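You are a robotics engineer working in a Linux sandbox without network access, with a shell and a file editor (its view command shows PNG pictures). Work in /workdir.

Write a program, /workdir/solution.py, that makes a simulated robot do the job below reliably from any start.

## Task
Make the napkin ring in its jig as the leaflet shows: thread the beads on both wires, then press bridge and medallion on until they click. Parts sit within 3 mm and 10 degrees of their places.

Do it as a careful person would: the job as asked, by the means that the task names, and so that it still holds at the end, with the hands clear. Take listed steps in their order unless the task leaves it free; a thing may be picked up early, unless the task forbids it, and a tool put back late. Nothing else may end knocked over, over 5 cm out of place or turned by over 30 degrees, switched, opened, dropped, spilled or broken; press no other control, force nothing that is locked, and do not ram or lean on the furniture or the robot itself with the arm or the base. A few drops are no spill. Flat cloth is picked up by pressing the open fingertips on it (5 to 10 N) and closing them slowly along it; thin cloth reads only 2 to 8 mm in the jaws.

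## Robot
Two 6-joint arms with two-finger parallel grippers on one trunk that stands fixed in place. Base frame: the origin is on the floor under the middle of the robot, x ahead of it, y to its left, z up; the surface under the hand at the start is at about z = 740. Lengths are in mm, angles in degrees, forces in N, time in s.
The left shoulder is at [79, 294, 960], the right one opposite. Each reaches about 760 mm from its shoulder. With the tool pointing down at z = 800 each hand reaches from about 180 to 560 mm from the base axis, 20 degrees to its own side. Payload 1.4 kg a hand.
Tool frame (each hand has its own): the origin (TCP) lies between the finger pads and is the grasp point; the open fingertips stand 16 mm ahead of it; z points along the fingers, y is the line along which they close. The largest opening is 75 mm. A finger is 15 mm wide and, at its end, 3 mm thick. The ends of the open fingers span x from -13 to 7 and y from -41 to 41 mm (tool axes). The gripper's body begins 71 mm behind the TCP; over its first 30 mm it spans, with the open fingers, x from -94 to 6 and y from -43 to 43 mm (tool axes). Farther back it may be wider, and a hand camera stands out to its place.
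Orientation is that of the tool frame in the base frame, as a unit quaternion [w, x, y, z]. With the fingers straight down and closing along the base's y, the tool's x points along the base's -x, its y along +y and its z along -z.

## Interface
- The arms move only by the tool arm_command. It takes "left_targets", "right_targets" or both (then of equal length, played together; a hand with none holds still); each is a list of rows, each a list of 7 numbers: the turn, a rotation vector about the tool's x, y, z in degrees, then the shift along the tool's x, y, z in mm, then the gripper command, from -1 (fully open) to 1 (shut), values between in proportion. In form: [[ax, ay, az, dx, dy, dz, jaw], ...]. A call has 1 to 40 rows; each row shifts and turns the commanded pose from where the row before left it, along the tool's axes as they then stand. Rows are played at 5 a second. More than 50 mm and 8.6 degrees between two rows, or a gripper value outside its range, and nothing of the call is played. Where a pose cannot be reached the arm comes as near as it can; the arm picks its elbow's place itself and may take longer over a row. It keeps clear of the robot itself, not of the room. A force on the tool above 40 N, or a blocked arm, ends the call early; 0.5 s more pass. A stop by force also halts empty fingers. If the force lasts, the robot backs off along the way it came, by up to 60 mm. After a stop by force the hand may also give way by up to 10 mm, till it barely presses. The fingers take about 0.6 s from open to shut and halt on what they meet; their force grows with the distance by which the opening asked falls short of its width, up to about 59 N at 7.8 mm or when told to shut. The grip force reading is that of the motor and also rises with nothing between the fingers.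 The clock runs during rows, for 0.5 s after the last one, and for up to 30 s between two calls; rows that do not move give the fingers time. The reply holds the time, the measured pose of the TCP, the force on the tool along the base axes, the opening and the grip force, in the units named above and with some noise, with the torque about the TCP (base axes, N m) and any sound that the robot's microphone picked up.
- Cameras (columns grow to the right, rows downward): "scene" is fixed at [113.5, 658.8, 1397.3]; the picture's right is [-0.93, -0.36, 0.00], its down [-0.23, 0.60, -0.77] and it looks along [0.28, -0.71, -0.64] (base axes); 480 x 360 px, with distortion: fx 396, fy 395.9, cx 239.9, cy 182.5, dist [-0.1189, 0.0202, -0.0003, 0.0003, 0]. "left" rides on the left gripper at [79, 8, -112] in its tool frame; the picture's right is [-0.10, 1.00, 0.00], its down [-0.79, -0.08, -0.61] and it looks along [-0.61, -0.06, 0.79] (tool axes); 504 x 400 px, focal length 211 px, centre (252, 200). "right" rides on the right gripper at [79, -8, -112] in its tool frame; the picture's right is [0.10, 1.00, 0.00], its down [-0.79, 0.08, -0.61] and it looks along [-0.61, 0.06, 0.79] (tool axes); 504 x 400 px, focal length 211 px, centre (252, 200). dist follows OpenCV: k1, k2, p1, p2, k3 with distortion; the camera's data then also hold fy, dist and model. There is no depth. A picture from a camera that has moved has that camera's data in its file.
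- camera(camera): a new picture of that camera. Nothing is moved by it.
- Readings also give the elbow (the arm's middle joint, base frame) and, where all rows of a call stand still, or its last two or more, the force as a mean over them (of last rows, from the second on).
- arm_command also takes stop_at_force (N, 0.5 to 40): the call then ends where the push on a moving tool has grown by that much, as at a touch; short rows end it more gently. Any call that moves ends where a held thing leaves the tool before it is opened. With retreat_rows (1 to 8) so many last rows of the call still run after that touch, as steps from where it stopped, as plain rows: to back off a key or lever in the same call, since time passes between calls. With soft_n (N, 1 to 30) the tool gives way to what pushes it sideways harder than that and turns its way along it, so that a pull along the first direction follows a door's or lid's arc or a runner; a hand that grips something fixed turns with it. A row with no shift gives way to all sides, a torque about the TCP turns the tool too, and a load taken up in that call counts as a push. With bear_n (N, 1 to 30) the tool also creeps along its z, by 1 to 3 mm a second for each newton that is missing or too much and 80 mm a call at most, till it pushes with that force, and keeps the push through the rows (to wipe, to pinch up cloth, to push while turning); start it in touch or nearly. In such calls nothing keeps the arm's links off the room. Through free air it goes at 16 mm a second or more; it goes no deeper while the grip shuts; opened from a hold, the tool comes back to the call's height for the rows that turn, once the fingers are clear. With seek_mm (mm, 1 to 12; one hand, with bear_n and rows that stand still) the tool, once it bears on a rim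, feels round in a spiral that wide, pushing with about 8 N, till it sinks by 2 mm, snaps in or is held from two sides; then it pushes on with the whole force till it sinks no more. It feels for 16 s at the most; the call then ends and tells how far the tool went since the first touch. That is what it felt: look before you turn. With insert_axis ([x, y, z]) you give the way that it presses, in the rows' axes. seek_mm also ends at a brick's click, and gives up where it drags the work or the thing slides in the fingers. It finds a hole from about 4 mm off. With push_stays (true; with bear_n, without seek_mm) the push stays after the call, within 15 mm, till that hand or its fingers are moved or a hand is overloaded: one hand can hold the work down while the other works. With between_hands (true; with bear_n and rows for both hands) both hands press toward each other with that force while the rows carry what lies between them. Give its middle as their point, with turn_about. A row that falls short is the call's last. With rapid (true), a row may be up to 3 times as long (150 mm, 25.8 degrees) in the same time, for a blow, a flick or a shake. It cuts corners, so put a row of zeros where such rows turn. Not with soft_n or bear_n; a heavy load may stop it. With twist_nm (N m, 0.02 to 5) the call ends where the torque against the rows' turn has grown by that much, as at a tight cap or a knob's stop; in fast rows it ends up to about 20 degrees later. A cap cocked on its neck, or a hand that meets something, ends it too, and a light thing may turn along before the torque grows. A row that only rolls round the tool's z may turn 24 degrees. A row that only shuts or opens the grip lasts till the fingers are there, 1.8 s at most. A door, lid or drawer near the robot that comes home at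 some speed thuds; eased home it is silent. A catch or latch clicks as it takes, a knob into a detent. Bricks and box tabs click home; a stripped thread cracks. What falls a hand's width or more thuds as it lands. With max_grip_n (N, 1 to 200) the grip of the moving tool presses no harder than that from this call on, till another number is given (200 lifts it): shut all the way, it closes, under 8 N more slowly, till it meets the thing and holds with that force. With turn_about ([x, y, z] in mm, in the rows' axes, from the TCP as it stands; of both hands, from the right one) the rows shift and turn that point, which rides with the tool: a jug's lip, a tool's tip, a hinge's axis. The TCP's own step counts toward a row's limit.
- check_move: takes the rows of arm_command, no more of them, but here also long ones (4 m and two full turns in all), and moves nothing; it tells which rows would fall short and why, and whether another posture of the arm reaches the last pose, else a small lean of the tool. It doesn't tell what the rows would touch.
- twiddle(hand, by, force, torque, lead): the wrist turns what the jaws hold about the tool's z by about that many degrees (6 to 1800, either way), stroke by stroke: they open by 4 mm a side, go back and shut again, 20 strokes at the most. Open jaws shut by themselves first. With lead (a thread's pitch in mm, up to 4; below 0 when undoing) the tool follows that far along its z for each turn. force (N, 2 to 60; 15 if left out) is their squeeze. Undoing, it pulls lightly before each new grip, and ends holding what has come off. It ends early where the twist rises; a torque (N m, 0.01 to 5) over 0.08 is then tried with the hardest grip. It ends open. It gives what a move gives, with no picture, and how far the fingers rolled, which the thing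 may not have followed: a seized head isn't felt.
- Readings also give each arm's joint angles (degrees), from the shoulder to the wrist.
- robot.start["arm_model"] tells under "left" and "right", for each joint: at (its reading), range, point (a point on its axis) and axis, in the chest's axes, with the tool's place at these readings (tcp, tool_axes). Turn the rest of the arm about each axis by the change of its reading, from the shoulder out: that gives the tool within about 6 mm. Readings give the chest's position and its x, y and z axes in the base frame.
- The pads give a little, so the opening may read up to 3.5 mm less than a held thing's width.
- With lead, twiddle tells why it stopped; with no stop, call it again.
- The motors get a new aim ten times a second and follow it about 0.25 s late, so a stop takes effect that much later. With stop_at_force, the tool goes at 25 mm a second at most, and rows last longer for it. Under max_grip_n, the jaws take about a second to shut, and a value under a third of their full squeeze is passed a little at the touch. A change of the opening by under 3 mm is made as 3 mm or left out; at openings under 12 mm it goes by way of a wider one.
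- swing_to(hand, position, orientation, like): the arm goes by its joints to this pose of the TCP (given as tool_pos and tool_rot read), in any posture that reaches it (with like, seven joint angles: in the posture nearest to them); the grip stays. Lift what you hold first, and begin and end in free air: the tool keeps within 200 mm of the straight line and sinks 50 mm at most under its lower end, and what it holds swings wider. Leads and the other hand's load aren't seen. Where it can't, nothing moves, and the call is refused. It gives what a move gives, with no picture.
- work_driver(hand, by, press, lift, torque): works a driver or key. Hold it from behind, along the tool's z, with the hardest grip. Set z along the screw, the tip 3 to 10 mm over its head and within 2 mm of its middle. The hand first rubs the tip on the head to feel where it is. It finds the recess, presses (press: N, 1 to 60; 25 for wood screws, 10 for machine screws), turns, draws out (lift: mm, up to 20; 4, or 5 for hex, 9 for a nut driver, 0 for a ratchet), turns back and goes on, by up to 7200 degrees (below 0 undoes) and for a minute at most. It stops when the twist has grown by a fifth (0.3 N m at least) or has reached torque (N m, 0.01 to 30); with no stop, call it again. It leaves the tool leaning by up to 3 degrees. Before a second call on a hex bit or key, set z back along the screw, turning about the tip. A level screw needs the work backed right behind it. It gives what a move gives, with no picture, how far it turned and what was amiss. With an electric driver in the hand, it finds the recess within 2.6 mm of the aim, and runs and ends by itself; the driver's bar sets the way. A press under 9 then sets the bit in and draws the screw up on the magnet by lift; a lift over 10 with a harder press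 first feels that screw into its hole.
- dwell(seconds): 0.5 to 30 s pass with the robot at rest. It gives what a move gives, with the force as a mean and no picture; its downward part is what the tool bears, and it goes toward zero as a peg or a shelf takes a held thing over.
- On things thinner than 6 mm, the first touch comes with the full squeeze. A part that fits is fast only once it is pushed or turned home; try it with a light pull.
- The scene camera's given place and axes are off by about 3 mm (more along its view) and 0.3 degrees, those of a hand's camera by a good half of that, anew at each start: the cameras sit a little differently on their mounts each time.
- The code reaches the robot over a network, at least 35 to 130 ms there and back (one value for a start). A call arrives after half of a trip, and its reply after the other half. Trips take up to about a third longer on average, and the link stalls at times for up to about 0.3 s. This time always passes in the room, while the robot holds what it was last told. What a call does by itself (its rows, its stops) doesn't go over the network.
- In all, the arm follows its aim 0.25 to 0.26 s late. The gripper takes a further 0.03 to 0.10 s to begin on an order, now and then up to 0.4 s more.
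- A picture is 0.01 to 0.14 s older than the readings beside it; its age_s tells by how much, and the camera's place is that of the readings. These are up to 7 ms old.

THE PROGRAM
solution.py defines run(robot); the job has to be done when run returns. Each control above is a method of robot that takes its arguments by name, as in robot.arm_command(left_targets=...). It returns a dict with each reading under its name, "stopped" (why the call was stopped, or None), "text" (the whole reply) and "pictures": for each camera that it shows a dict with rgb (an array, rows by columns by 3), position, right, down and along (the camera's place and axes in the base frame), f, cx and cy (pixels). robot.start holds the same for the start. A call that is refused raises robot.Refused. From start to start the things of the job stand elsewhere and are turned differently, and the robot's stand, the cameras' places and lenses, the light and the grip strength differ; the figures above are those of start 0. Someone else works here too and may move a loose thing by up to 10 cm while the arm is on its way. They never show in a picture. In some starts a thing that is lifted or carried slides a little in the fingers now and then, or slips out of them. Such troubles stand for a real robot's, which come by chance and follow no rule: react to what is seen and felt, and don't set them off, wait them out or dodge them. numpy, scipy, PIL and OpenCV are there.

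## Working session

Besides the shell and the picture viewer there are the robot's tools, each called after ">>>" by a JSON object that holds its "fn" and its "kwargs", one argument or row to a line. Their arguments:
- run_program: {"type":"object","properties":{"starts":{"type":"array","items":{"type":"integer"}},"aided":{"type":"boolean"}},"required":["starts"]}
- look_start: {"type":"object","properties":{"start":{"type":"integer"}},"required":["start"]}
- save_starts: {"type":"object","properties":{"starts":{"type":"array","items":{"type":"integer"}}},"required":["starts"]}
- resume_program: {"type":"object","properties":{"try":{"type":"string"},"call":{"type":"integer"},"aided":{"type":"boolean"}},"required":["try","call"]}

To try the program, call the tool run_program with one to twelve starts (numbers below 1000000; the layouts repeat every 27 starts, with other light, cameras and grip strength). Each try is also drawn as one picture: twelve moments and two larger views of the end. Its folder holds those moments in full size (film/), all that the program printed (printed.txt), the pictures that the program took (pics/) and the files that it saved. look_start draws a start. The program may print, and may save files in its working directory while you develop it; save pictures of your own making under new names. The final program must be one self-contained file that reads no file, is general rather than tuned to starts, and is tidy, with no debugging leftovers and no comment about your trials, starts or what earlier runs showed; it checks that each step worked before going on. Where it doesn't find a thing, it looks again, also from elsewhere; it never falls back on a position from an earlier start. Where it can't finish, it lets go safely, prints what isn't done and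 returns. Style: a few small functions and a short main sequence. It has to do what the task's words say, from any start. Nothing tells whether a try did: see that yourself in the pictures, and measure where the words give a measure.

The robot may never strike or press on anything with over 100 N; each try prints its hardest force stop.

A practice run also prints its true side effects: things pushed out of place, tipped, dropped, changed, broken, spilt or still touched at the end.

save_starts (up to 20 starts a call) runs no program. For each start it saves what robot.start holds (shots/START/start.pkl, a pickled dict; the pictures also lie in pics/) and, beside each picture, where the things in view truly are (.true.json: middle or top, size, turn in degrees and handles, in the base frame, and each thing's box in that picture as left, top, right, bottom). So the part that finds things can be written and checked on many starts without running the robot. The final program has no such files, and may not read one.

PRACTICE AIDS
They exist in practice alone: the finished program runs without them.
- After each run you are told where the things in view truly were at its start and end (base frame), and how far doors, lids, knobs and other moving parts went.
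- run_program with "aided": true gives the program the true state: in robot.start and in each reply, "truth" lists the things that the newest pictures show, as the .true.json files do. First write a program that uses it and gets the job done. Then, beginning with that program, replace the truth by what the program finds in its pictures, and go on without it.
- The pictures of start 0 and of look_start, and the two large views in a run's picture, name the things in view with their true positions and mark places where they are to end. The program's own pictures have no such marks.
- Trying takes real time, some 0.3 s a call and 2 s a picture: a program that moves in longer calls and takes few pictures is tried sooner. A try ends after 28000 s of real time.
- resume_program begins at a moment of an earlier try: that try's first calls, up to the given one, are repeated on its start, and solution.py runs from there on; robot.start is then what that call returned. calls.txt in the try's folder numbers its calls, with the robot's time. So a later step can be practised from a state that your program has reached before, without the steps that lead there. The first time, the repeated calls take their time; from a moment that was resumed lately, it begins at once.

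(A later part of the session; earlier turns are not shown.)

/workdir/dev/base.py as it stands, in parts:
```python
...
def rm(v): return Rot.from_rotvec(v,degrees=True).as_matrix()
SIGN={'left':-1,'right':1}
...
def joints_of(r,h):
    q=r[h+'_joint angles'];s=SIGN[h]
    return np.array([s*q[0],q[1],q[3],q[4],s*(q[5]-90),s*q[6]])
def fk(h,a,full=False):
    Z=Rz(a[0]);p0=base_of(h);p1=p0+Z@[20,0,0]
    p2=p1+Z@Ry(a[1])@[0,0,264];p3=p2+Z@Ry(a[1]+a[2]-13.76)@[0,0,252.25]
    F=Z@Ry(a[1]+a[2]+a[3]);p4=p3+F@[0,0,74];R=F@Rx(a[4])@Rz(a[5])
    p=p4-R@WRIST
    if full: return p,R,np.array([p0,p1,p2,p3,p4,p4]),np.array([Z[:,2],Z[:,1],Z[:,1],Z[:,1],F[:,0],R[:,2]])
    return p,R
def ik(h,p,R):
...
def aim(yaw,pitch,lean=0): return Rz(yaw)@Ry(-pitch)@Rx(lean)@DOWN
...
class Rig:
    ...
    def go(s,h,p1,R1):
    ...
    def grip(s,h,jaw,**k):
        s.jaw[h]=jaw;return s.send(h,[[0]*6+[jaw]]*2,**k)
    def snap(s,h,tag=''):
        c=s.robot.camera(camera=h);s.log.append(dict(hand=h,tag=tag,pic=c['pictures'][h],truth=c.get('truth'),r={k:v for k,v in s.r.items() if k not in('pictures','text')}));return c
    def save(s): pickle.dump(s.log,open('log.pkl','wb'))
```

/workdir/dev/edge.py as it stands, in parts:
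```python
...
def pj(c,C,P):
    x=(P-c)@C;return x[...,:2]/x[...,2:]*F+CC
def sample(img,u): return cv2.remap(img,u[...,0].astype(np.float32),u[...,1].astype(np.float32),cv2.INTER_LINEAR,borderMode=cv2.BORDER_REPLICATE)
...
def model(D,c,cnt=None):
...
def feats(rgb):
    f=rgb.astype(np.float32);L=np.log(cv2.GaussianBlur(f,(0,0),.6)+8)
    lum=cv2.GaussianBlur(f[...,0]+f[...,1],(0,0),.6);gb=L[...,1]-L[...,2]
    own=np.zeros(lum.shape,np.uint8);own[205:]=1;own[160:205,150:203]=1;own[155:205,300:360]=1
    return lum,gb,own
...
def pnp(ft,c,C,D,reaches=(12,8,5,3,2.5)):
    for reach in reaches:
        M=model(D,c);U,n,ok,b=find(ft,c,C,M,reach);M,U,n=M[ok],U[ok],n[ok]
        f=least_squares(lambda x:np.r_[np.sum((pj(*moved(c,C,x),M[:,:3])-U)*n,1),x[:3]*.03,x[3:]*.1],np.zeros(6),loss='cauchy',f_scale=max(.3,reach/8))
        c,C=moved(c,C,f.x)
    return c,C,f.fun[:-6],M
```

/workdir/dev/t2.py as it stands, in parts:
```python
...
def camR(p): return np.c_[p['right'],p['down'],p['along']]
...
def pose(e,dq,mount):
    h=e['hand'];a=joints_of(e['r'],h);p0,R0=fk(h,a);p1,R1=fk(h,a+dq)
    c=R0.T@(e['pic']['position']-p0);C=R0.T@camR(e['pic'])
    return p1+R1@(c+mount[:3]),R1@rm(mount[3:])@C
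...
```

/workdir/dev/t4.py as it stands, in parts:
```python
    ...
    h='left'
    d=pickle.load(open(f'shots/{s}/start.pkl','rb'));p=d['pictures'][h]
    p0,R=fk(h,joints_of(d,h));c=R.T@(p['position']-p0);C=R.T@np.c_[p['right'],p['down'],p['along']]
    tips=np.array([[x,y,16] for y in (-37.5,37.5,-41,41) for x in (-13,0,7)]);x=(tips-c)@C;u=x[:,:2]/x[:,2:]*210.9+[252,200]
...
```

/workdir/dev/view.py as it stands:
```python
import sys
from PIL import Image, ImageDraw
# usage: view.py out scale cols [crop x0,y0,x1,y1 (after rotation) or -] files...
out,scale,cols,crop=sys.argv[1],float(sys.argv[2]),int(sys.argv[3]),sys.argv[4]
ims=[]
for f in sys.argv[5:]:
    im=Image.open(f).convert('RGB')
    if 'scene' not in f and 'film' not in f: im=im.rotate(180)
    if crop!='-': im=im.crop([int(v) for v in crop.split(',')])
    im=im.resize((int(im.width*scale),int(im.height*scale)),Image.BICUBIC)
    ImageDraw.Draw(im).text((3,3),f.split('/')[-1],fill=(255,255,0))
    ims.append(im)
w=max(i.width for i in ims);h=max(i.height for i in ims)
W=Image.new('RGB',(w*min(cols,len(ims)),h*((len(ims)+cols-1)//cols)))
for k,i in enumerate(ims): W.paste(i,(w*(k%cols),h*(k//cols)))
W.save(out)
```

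```bash
cd /workdir
cat dev/base.py > solution.py; cat >> solution.py <<'EOF'
def run(robot):
    g=Rig(robot)
    for h in SIGN: g.go(h,[300,-SIGN[h]*330,950],aim(0,0))
    for h in SIGN:
        g.go(h,[330,-SIGN[h]*330,860],aim(0,-10))
        for j in (-1,-.5,0,.5,1):
            g.grip(h,j);g.grip(h,j);g.snap(h,'own');print(g.r[h+'_opening'])
    g.go('right',[380,-150,960],aim(90,30))
    g.go('right',[380,-20,960],aim(90,30))
    g.grip('left',-1);g.grip('left',-1)
    g.go('left',[400,250,850],aim(0,0));g.snap('right','fingers')
    g.go('right',[370,-20,850],aim(125,40));g.snap('right','fingers')
    g.go('left',[420,110,830],aim(0,0));g.snap('right','fingers')
    g.go('left',[420,110,830],aim(35,0));g.snap('right','fingers')
    g.go('left',[420,130,830],aim(80,0));g.snap('right','fingers')
    g.save()
EOF
```

```text
(no output)
```

>>> {"fn": "run_program", "kwargs": {
  "starts": [0]
}}

```text
start 0: the program ran to its end; ended at 53 s after 50 calls; force stops 0; side effects: none; picture: runs/007_start0/film.png
truly, at the start (base frame, mm): white bead middle [303.0, -92.0, 747.0], turned 109.0 degrees; blue bead middle [286.0, 16.0, 747.0], turned 41.0 degrees; blue bead middle [300.0, 113.0, 747.0], turned -138.0 degrees; white bead middle [340.0, 193.0, 748.0], turned -85.0 degrees; white bead middle [587.0, -19.0, 747.0], turned 163.0 degrees; gold bead middle [344.0, 75.0, 745.0], turned 123.0 degrees; gold bead middle [339.0, 34.0, 745.0], turned 68.0 degrees; brass bridge middle [411.0, -13.0, 746.0], turned 130.0 degrees; jar medallion middle [510.0, -100.0, 756.0], turned -90.0 degrees; green bead middle [427.0, 176.0, 757.0], turned 180.0 degrees; green bead middle [523.0, 224.0, 757.0], turned 180.0 degrees; brass ring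 frame middle [475.0, 50.0, 785.0], turned -90.0 degrees; drip pan middle [548.0, -315.0, 758.0], turned 180.0 degrees; small roof middle [570.0, 403.0, 762.0], turned -95.0 degrees; candle cup middle [632.0, -315.0, 770.0], turned 180.0 degrees; drip pan middle [548.0, -400.0, 758.0], turned 180.0 degrees
truly, at the end (base frame, mm): white bead middle [303.0, -92.0, 747.0], turned 109.0 degrees; white bead middle [548.0, -5.0, 747.0], turned 83.0 degrees; blue bead middle [286.0, 16.0, 747.0], turned 41.0 degrees; blue bead middle [300.0, 113.0, 747.0], turned -138.0 degrees; white bead middle [340.0, 193.0, 748.0], turned -85.0 degrees; white bead middle [587.0, -19.0, 747.0], turned 163.0 degrees; gold bead middle [344.0, 75.0, 745.0], turned 123.0 degrees; gold bead middle [339.0, 34.0, 745.0], turned 68.0 degrees; brass bridge middle [411.0, -13.0, 746.0], turned 130.0 degrees; jar medallion middle [510.0, -100.0, 756.0], turned -90.0 degrees; green bead middle [427.0, 176.0, 757.0], turned 180.0 degrees; brass ring frame middle [475.0, 50.0, 785.0], turned -90.0 degrees; green bead middle [523.0, 224.0, 757.0], turned 180.0 degrees; small roof middle [570.0, 403.0, 762.0], turned -95.0 degrees; leaflet middle [755.0, 97.0, 873.0], turned -77.0 degrees; drip pan middle [548.0, -315.0, 758.0], turned 180.0 degrees
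75.0
56.0
38.0
19.0
0.0
75.0
56.0
38.0
19.0
0.0
```

```bash
cd /workdir; F=$(ls runs/007_start0/pics/*.png | grep -v 000_); python3 dev/view.py v/c.png 1.1 3 - $(echo $F | cut -d' ' -f11-)
cat > dev/t9.py <<'EOF'
from edge import *
L=pickle.load(open('runs/007_start0/log.pkl','rb'));T=[]
for k in (0,4):
    x0,x1,y0,y1=(280,440,155,300) if k==0 else (172,332,155,300)
    im=cv2.resize((255*(L[k]['pic']['rgb'][y0:y1,x0:x1,::-1]/255.)**.6).astype(np.uint8),None,fx=5,fy=5,interpolation=cv2.INTER_CUBIC)
    for v in range((x0+9)//10*10,x1,10): im[::5,(v-x0)*5+2]=255;cv2.putText(im,str(v),((v-x0)*5,10),0,.35,(0,255,255))
    for v in range(160,y1,10): im[(v-y0)*5+2,::5]=255;cv2.putText(im,str(v),(0,(v-y0)*5),0,.35,(0,255,255))
    T.append(im)
cv2.imwrite('v/a.png',np.hstack(T))
EOF
cd dev; python3 t9.py
```

```text
(no output)
```

View /workdir/v/c.png

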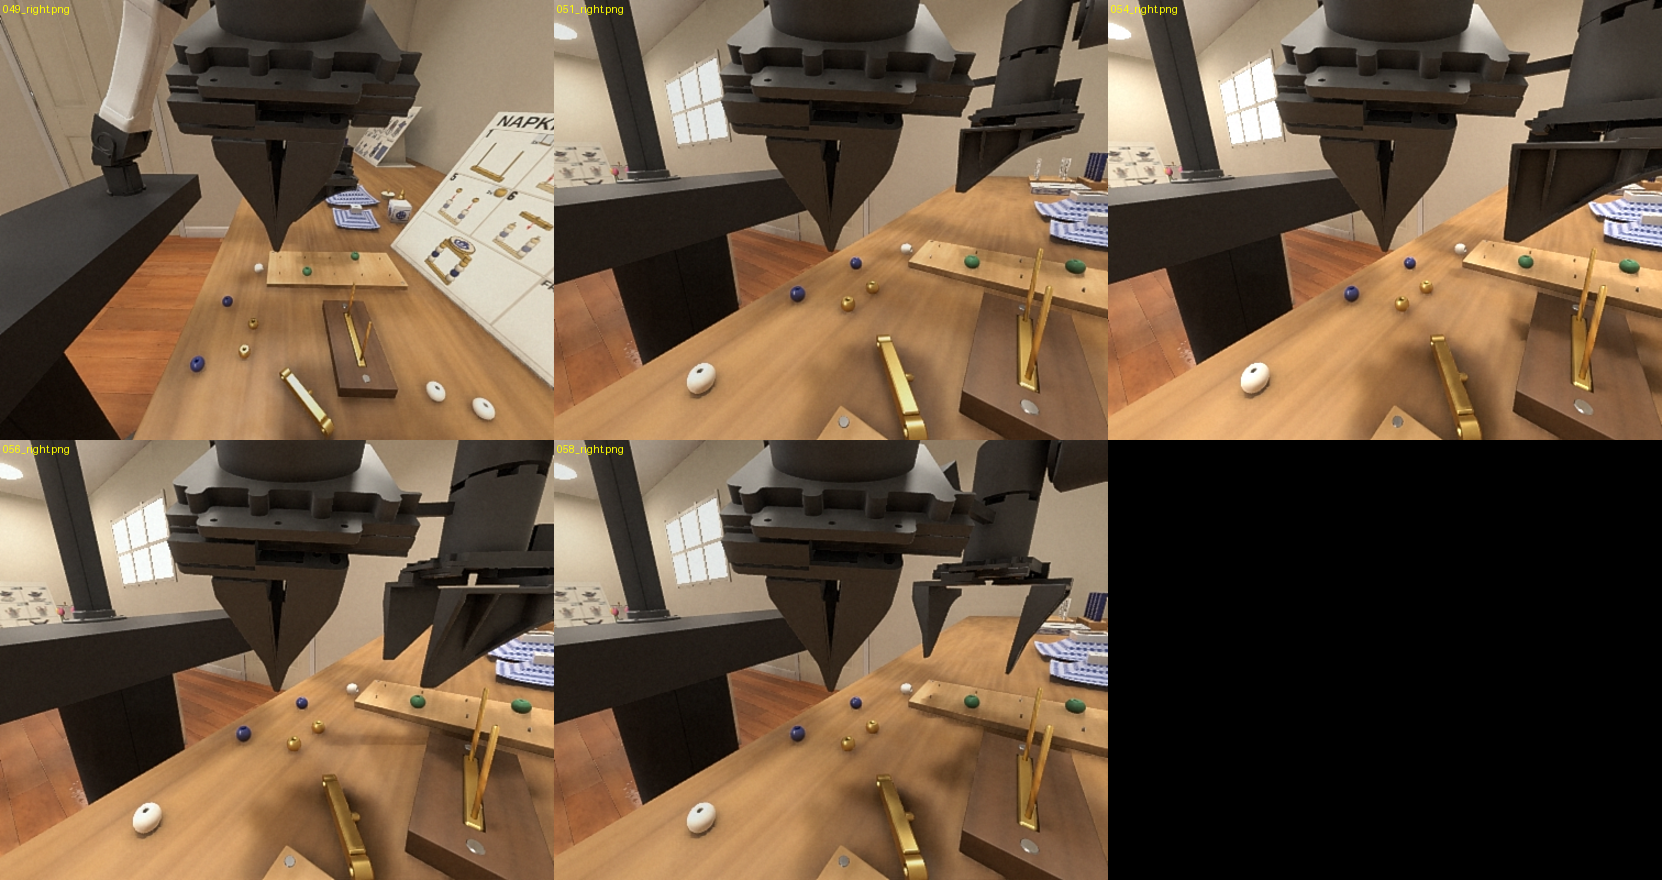

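View /workdir/v/a.png

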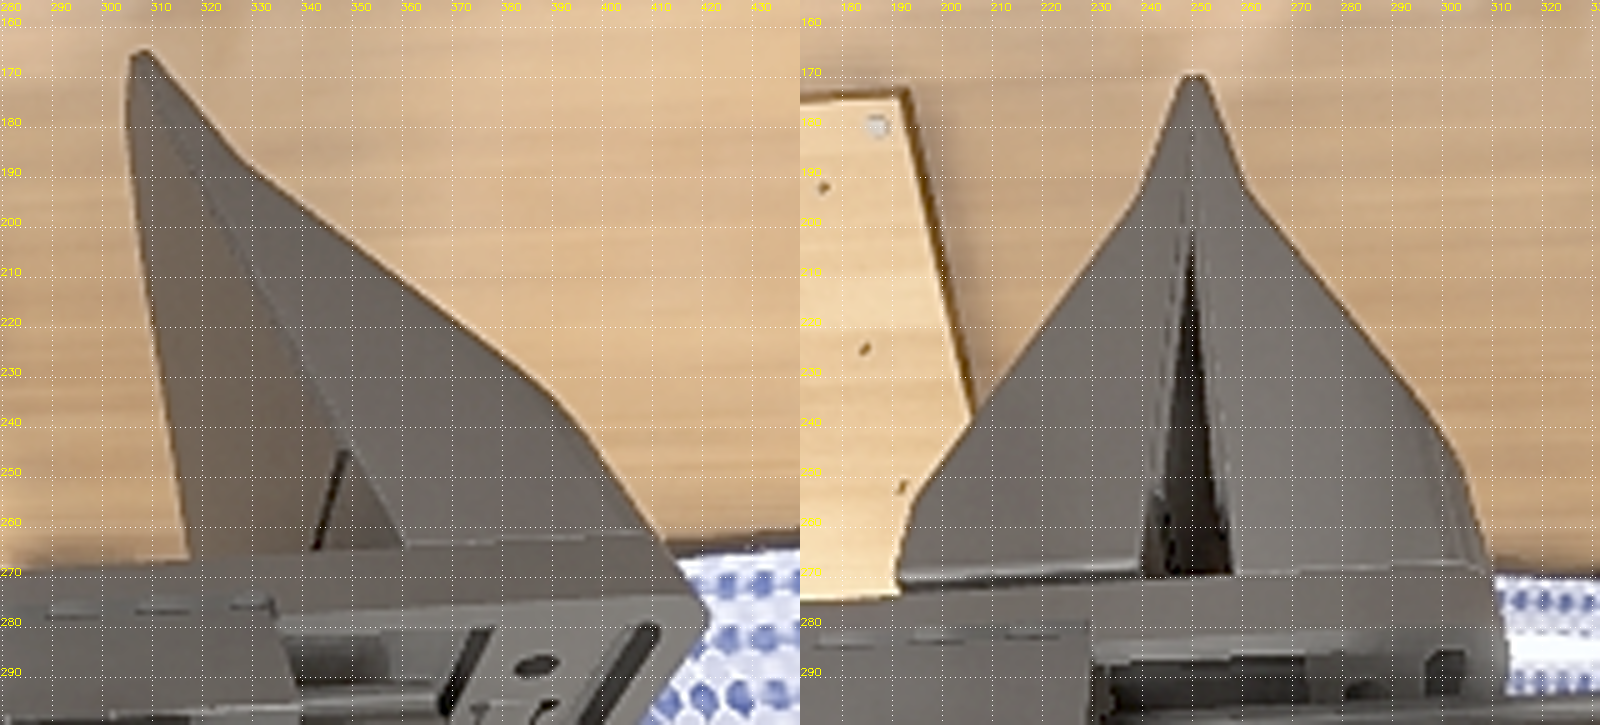

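```bash
cd /workdir/dev; cat > t10.py <<'EOF'
from edge import *
L=pickle.load(open('runs/007_start0/log.pkl','rb'))
def mount(h):
    cs=[];Cs=[]
    for s in range(27):
        d=pickle.load(open(f'../shots/{s}/start.pkl','rb'));p=d['pictures'][h];p0,R=fk(h,joints_of(d,h));cs.append(R.T@(p['position']-p0));Cs.append(R.T@camR(p))
    m=Rot.from_matrix(Cs).mean();print(h,np.mean(cs,0),np.std(cs,0),m.as_matrix().round(4).tolist(),(Rot.from_matrix(Cs)*m.inv()).as_rotvec(degrees=True).std(0));return np.mean(cs,0),m.as_matrix()
np.set_printoptions(precision=4);MT={h:mount(h) for h in SIGN};np.set_printoptions(precision=2)
for h,Ls in (('left',L[:5]),('right',L[5:10])):
    c,C=MT[h];print(h)
    for z in (15.5,14,12,8,4,0,-4,-8,-12,-20,-30,-40,-50):
        out=[]
        for sg in (-1,1):
            Y=[];O=[]
            for e in Ls[:4]:
                o=e['r'][h+'_opening']/2;ys=np.arange(o+40,o-5,-.05);P=np.c_[ys*0+6,ys*sg,ys*0+z]
                v=sample(e['pic']['rgb'][...,0].astype(np.float32),pj(c,C,P)[None])[0];bg=np.median(v[:60]);fg=v.min()
                k=np.argmax(v<(bg*.45+np.percentile(v,15)*.55 if z<0 else bg*.5+fg*.5));Y.append(ys[k]);O.append(o)
            a,b=np.polyfit(O,Y,1);P=c+(np.array([6,b*sg,z])-c)/a;out.append(np.r_[P,np.std(Y-np.polyval([a,b],O))])
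        print(z,*out)
# side profile
XX={'left':([0.78,0.31,0.03,1.71,1.33,0.17],[-0.08,0.58,-2.05],[6.16,-1.14,-2.36,0.41,-0.18,-0.47]),'right':([-0.17,0.95,-0.75,4.01,2.38,3.4],[-1.1,0.5,-0.19],[9.86,4.26,0.28,-0.02,-0.56,0.7])}
e=L[12];dq,m,b=map(np.array,XX['right']);c,C=pose(e,dq,np.r_[m,0,0,0]);c=rm(b[3:])@(c-[475,50,740])+b[:3];C=rm(b[3:])@C
_,D=pickle.load(open('E.pkl','rb'));c,C,r,M=pnp(feats(e['pic']['rgb']),c,C,D,(6,4,2.5));print(np.median(abs(r)),len(r))
dq,m,b=map(np.array,XX['left']);p,R=fk('left',joints_of(e['r'],'left')+dq);p=rm(b[3:])@(p-[475,50,740])+b[:3];R=rm(b[3:])@R
xs,zs=np.meshgrid(np.arange(30,-110,-.2),np.arange(-130,30,.2));P=np.stack([xs,xs*0-37.5,zs],-1)@R.T+p
im=cv2.remap(e['pic']['rgb'],*pj(c,C,P).astype(np.float32).transpose(2,0,1),cv2.INTER_CUBIC)[...,::-1];im=(255*(im/255.)**.6).astype(np.uint8).copy()
for v in range(30,-110,-10): im[::5,(30-v)*5]=255;cv2.putText(im,str(v),((30-v)*5,10),0,.35,(0,255,255))
for v in range(-130,30,10): im[(v+130)*5,::5]=255;cv2.putText(im,str(v),(0,(v+130)*5),0,.35,(0,255,255))
cv2.imwrite('v/a.png',im)
EOF
python3 t10.py
```

```text
left [  78.8928    8.0908 -112.0864] [0.9032 0.968  0.173 ] [[-0.0977, -0.7871, -0.609], [0.9952, -0.0771, -0.0601], [0.0004, -0.612, 0.7909]] [0.0467 0.062  0.0665]
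right [  78.9443   -7.622  -110.9637] [0.4874 0.5454 0.2366] [[0.0973, -0.7872, -0.609], [0.9953, 0.0771, 0.0594], [0.0002, -0.6119, 0.7909]] [0.0615 0.0799 0.0606]
left
15.5 [-44958.44 -30569.85  78718.07      0.01] [ 6.93  2.94 13.88  0.05]
14 [-5550.77 -3765.59  9625.84     0.09] [ 7.16  3.2  11.99  0.05]
12 [-1589.16 -1084.06  2727.46     0.34] [7.35 3.46 9.7  0.03]
8 [-564.5  -391.78  947.86    0.95] [6.78 4.34 6.72 0.05]
4 [-330.54 -231.93  539.96    1.5 ] [7.38 4.88 1.79 0.01]
0 [-215.47 -154.39  340.55    2.08] [ 7.08  5.66 -1.66  0.03]
-4 [-44958.44 -34137.97  66669.86      0.01] [ 6.08  6.75 -4.12  0.05]
-8 [-105.04  -81.81  150.56    2.47] [ 6.97  7.13 -9.38  0.05]
-12 [-66.72 -57.81  87.86   2.41] [  7.38   7.95 -13.9    0.08]
-20 [-18.2  -28.9   10.57   2.24] [  7.34  11.14 -21.7    0.03]
-30 [  5.88 -16.11 -29.87   0.24] [  7.01  15.42 -31.13   0.01]
-40 [ 34.2   -5.11 -67.89   5.57] [  6.35  19.82 -40.35   0.02]
-50 [  5.27 -31.68 -49.38   6.65] [  6.08  23.53 -50.07   0.02]
right
15.5 [ 7.35 -3.2  13.17  0.05] [ 6.78  2.69 14.15  0.  ]
14 [ 7.08 -3.58 12.15  0.03] [ 7.16  2.75 12.02  0.03]
12 [ 7.04 -3.95 10.24  0.01] [ 6.93  3.23 10.44  0.01]
8 [ 7.04 -4.66  6.3   0.01] [7.04 3.83 6.3  0.04]
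4 [ 7.27 -5.34  2.    0.04] [6.78 4.66 2.77 0.06]
0 [ 6.82 -6.11 -1.24  0.04] [ 6.93  5.23 -1.41  0.08]
-4 [ 6.54 -7.   -4.8   0.08] [ 6.97  5.94 -5.42  0.05]
-8 [ 7.16 -7.5  -9.63  0.05] [ 6.78  6.67 -9.1   0.05]
-12 [  7.8   -8.33 -14.44   0.06] [  6.47   7.87 -12.64   0.03]
-20 [  7.5  -11.73 -21.87   0.02] [  6.54  11.08 -20.68   0.1 ]
-30 [  7.31 -16.02 -31.46   0.05] [ 33.09   1.02 -60.07   4.93]
-40 [  7.2  -20.19 -41.17   0.05] [ 25.92   9.8  -59.38   5.3 ]
-50 [  6.04 -24.31 -50.04   0.04] [ -0.4   33.24 -44.65   5.26]
0.18084589614842111 205
```

View /workdir/v/a.png

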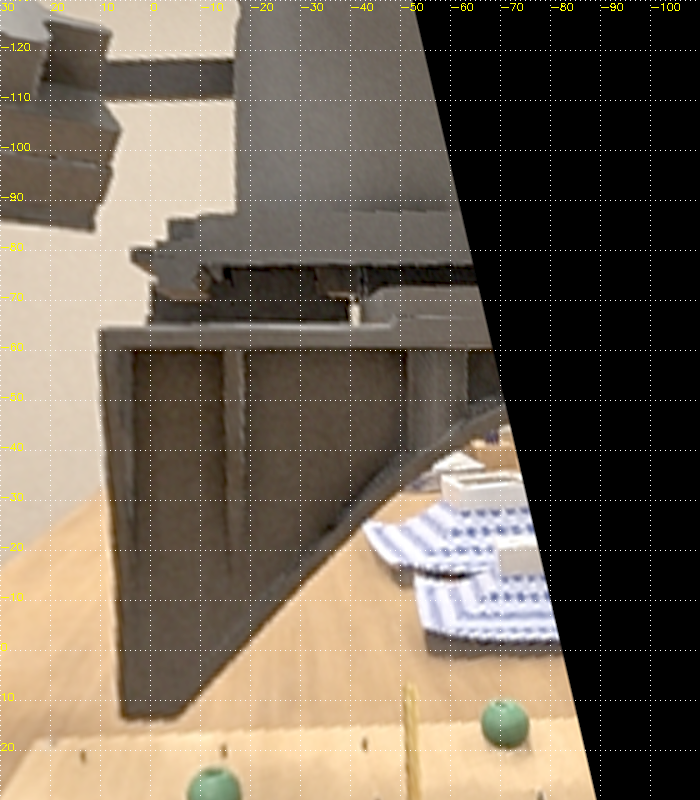

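```bash
cd /workdir; df -h . | tail -1
mkdir -p src; cat > src/10_head.py <<'EOF'
"""Make the napkin ring: thread the beads, then press the bridge and the medallion on.

All places are in the jig's frame (origin on the table under the jig's middle, y along
the ring's frame, z up; mm and degrees). Each arm learns its own errors from every
picture in which it sees the jig, so that its true place is known in that frame.
"""
import itertools

import cv2
import numpy as np
from numpy.linalg import inv, norm
from scipy.spatial.transform import Rotation

TABLE_Z = 740.0
JIG = (-30.0, 30.0, -60.0, 60.0, 16.0)  # boxes: x from, x to, y from, y to, height
BOARDS = [(-118.0, 118.0, 102.3, 198.2, 10.0), (-84.9, 84.9, -198.2, -102.7, 10.0)]
BOARD_CHAMFER = 1.7
WIRE_Y = (30.0, -30.0)
WIRE_TOP = 79.0
UP = np.array([0.0, 0.0, 1.0])


class Trouble(Exception):
    """A step did not work out."""


# ---------------------------------------------------------------- poses

def pose(position=(0, 0, 0), rotation=np.eye(3)):
    result = np.eye(4)
    result[:3, :3], result[:3, 3] = rotation, position
    return result


def shift(x=0.0, y=0.0, z=0.0):
    return pose((x, y, z))


def turn(axis, degrees):
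    i, j = {"x": (1, 2), "y": (2, 0), "z": (0, 1)}[axis]
    c, s = np.cos(np.radians(degrees)), np.sin(np.radians(degrees))
    result = np.eye(4)
    result[i, i], result[i, j], result[j, i], result[j, j] = c, -s, s, c
    return result


def apply(frame, points):
    return np.asarray(points) @ frame[:3, :3].T + frame[:3, 3]


def motion(step, centre=(0, 0, 0)):
    """The motion that turns by step[3:] about centre and shifts by step[:3]."""
    rotation = Rotation.from_rotvec(step[3:], degrees=True).as_matrix()
    return pose(step[:3] + (centre - rotation @ centre), rotation)


def step_of(frame, centre=(0, 0, 0)):
    turned = Rotation.from_matrix(frame[:3, :3]).as_rotvec(degrees=True)
    return np.r_[apply(frame, centre) - centre, turned]


def unit(vectors):
    return vectors / (norm(vectors, axis=-1, keepdims=True) + 1e-12)


def angle(a, b):
    return np.degrees(np.arccos(np.clip(unit(a) @ unit(b), -1, 1)))


def heading(vector):
    return np.degrees(np.arctan2(vector[1], vector[0]))


def pointing(yaw, pitch, lean=0.0):
    """A tool that points down, swung forward by pitch and sideways by lean."""
    return turn("z", yaw) @ turn("y", -pitch) @ turn("x", lean) @ turn("y", 180)


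EOF
cat > src/20_kin.py <<'EOF'
# ---------------------------------------------------------------- the arms' kinematics

SHOULDER, UPPER_ARM, FOREARM, WRIST, ELBOW_BEND = 20.0, 264.0, 252.25, 74.0, 13.76
WRIST_IN_TOOL = np.array([-44.0, 0.0, -166.3])
JOINT_LOW = np.array([-140.0, -80.0, 27.0, -85.0, -84.0, -115.0])
JOINT_HIGH = np.array([140.0, 113.0, 168.0, 85.0, 84.0, 115.0])


def links(q):
    """Shoulder, elbow, both wrist joints and tool, from the foot of the arm."""
    shoulder = turn("z", q[0]) @ shift(x=SHOULDER) @ turn("y", q[1])
    elbow = shoulder @ shift(z=UPPER_ARM) @ turn("y", q[2] - ELBOW_BEND)
    wrist = elbow @ shift(z=FOREARM) @ turn("y", q[3] + ELBOW_BEND)
    hand = wrist @ shift(z=WRIST) @ turn("x", q[4]) @ turn("z", q[5])
    return [shoulder, elbow, wrist, hand, hand @ shift(*-WRIST_IN_TOOL)]


def solve_joints(tool):
    """The joints that put the tool there, or None if it is too far."""
    hand = apply(tool, WRIST_IN_TOOL)
    m = turn("z", -heading(hand)) @ tool
    pitch = np.arctan2(m[0, 2], m[2, 2]) % (2 * np.pi)
    out = norm(hand[:2]) - SHOULDER - WRIST * np.sin(pitch)
    up = hand[2] - WRIST * np.cos(pitch)
    c = (out ** 2 + up ** 2 - UPPER_ARM ** 2 - FOREARM ** 2) / (2 * UPPER_ARM * FOREARM)
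    if abs(c) > 1:
        return None
    bend = np.arccos(c)
    lift = np.arctan2(out, up) - np.arctan2(FOREARM * np.sin(bend), UPPER_ARM + FOREARM * c)
    q = np.degrees([0, lift, bend, pitch - lift - bend, -np.arcsin(np.clip(m[1, 2], -1, 1)),
                    np.arctan2(m[1, 0], m[1, 1])])
    return q + [heading(hand), 0, ELBOW_BEND, -ELBOW_BEND, 0, 0]


EOF
cat > dev/tail_log.py <<'EOF'


# ================= dev only
import pickle, traceback, builtins, time as _time
np.set_printoptions(precision=2, suppress=True, linewidth=220)
_LOG = []
_TXT = []
def note(*a):
    _TXT.append('[%d/%d] ' % (_N[0], _N[1]) + ' '.join(str(x) for x in a))
_N = [0, 0]
class Proxy:
    def __init__(s, robot):
        s._r = robot; s.start = robot.start; s.Refused = robot.Refused; s.truth = robot.start.get('truth')
        _LOG.append(('start', {}, {k: v for k, v in robot.start.items()}))
    def __getattr__(s, name):
        f = getattr(s._r, name)
        def call(**k):
            r = f(**k); d = {a: b for a, b in r.items() if a != 'pictures'}
            _N[1] += 1
            if name == 'camera':
                d['pictures'] = {c: {a: b for a, b in p.items() if a != 'rgb'} for c, p in r['pictures'].items()}; s.truth = r.get('truth')
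            else:
                _N[0] += 1
                if r.get('stopped') or 'sound' in r['text']: note(name, 'STOP', r.get('stopped'), [l for l in r['text'].split('\n') if 'sound' in l])
            _LOG.append((name, k, d)); return r
        return call
def run(robot):
    try: main(Proxy(robot))
    except Exception: note(traceback.format_exc()); print(traceback.format_exc()[-600:])
    pickle.dump(_LOG, open('log.pkl', 'wb')); open('notes.txt', 'w').write('\n'.join(_TXT) + '\n')
EOF
cat dev/base.py > solution.py; cat dev/tail_log.py >> solution.py; cat >> solution.py <<'EOF'
def main(robot):
    g=Rig(robot)
    for h in SIGN: g.go(h,[300,-SIGN[h]*330,950],aim(0,0))
    fr=None
    for h in SIGN:
        s=-SIGN[h]
        g.go(h,[430,s*60,940],aim(-s*20,15));c=g.snap(h)
        fr=fr or [t for t in c['truth'] if 'frame' in t['name']][0]['centre']
        for d,yaw,pitch in [((-130,s*90,160),-s*10,-5),((-20,s*30,150),-s*75,10),((50,s*110,150),-s*10,25)]:
            p=np.array([fr[0],fr[1],740.])+d
            while ik(h,p,aim(yaw,pitch)) is None and pitch<50: pitch+=5
            if g.go(h,p,aim(yaw,pitch)): g.snap(h)
        g.go(h,[300,s*330,950],aim(0,0))
EOF
```

```text
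/dev/vda        252G  1.7G   80G   3% /
```

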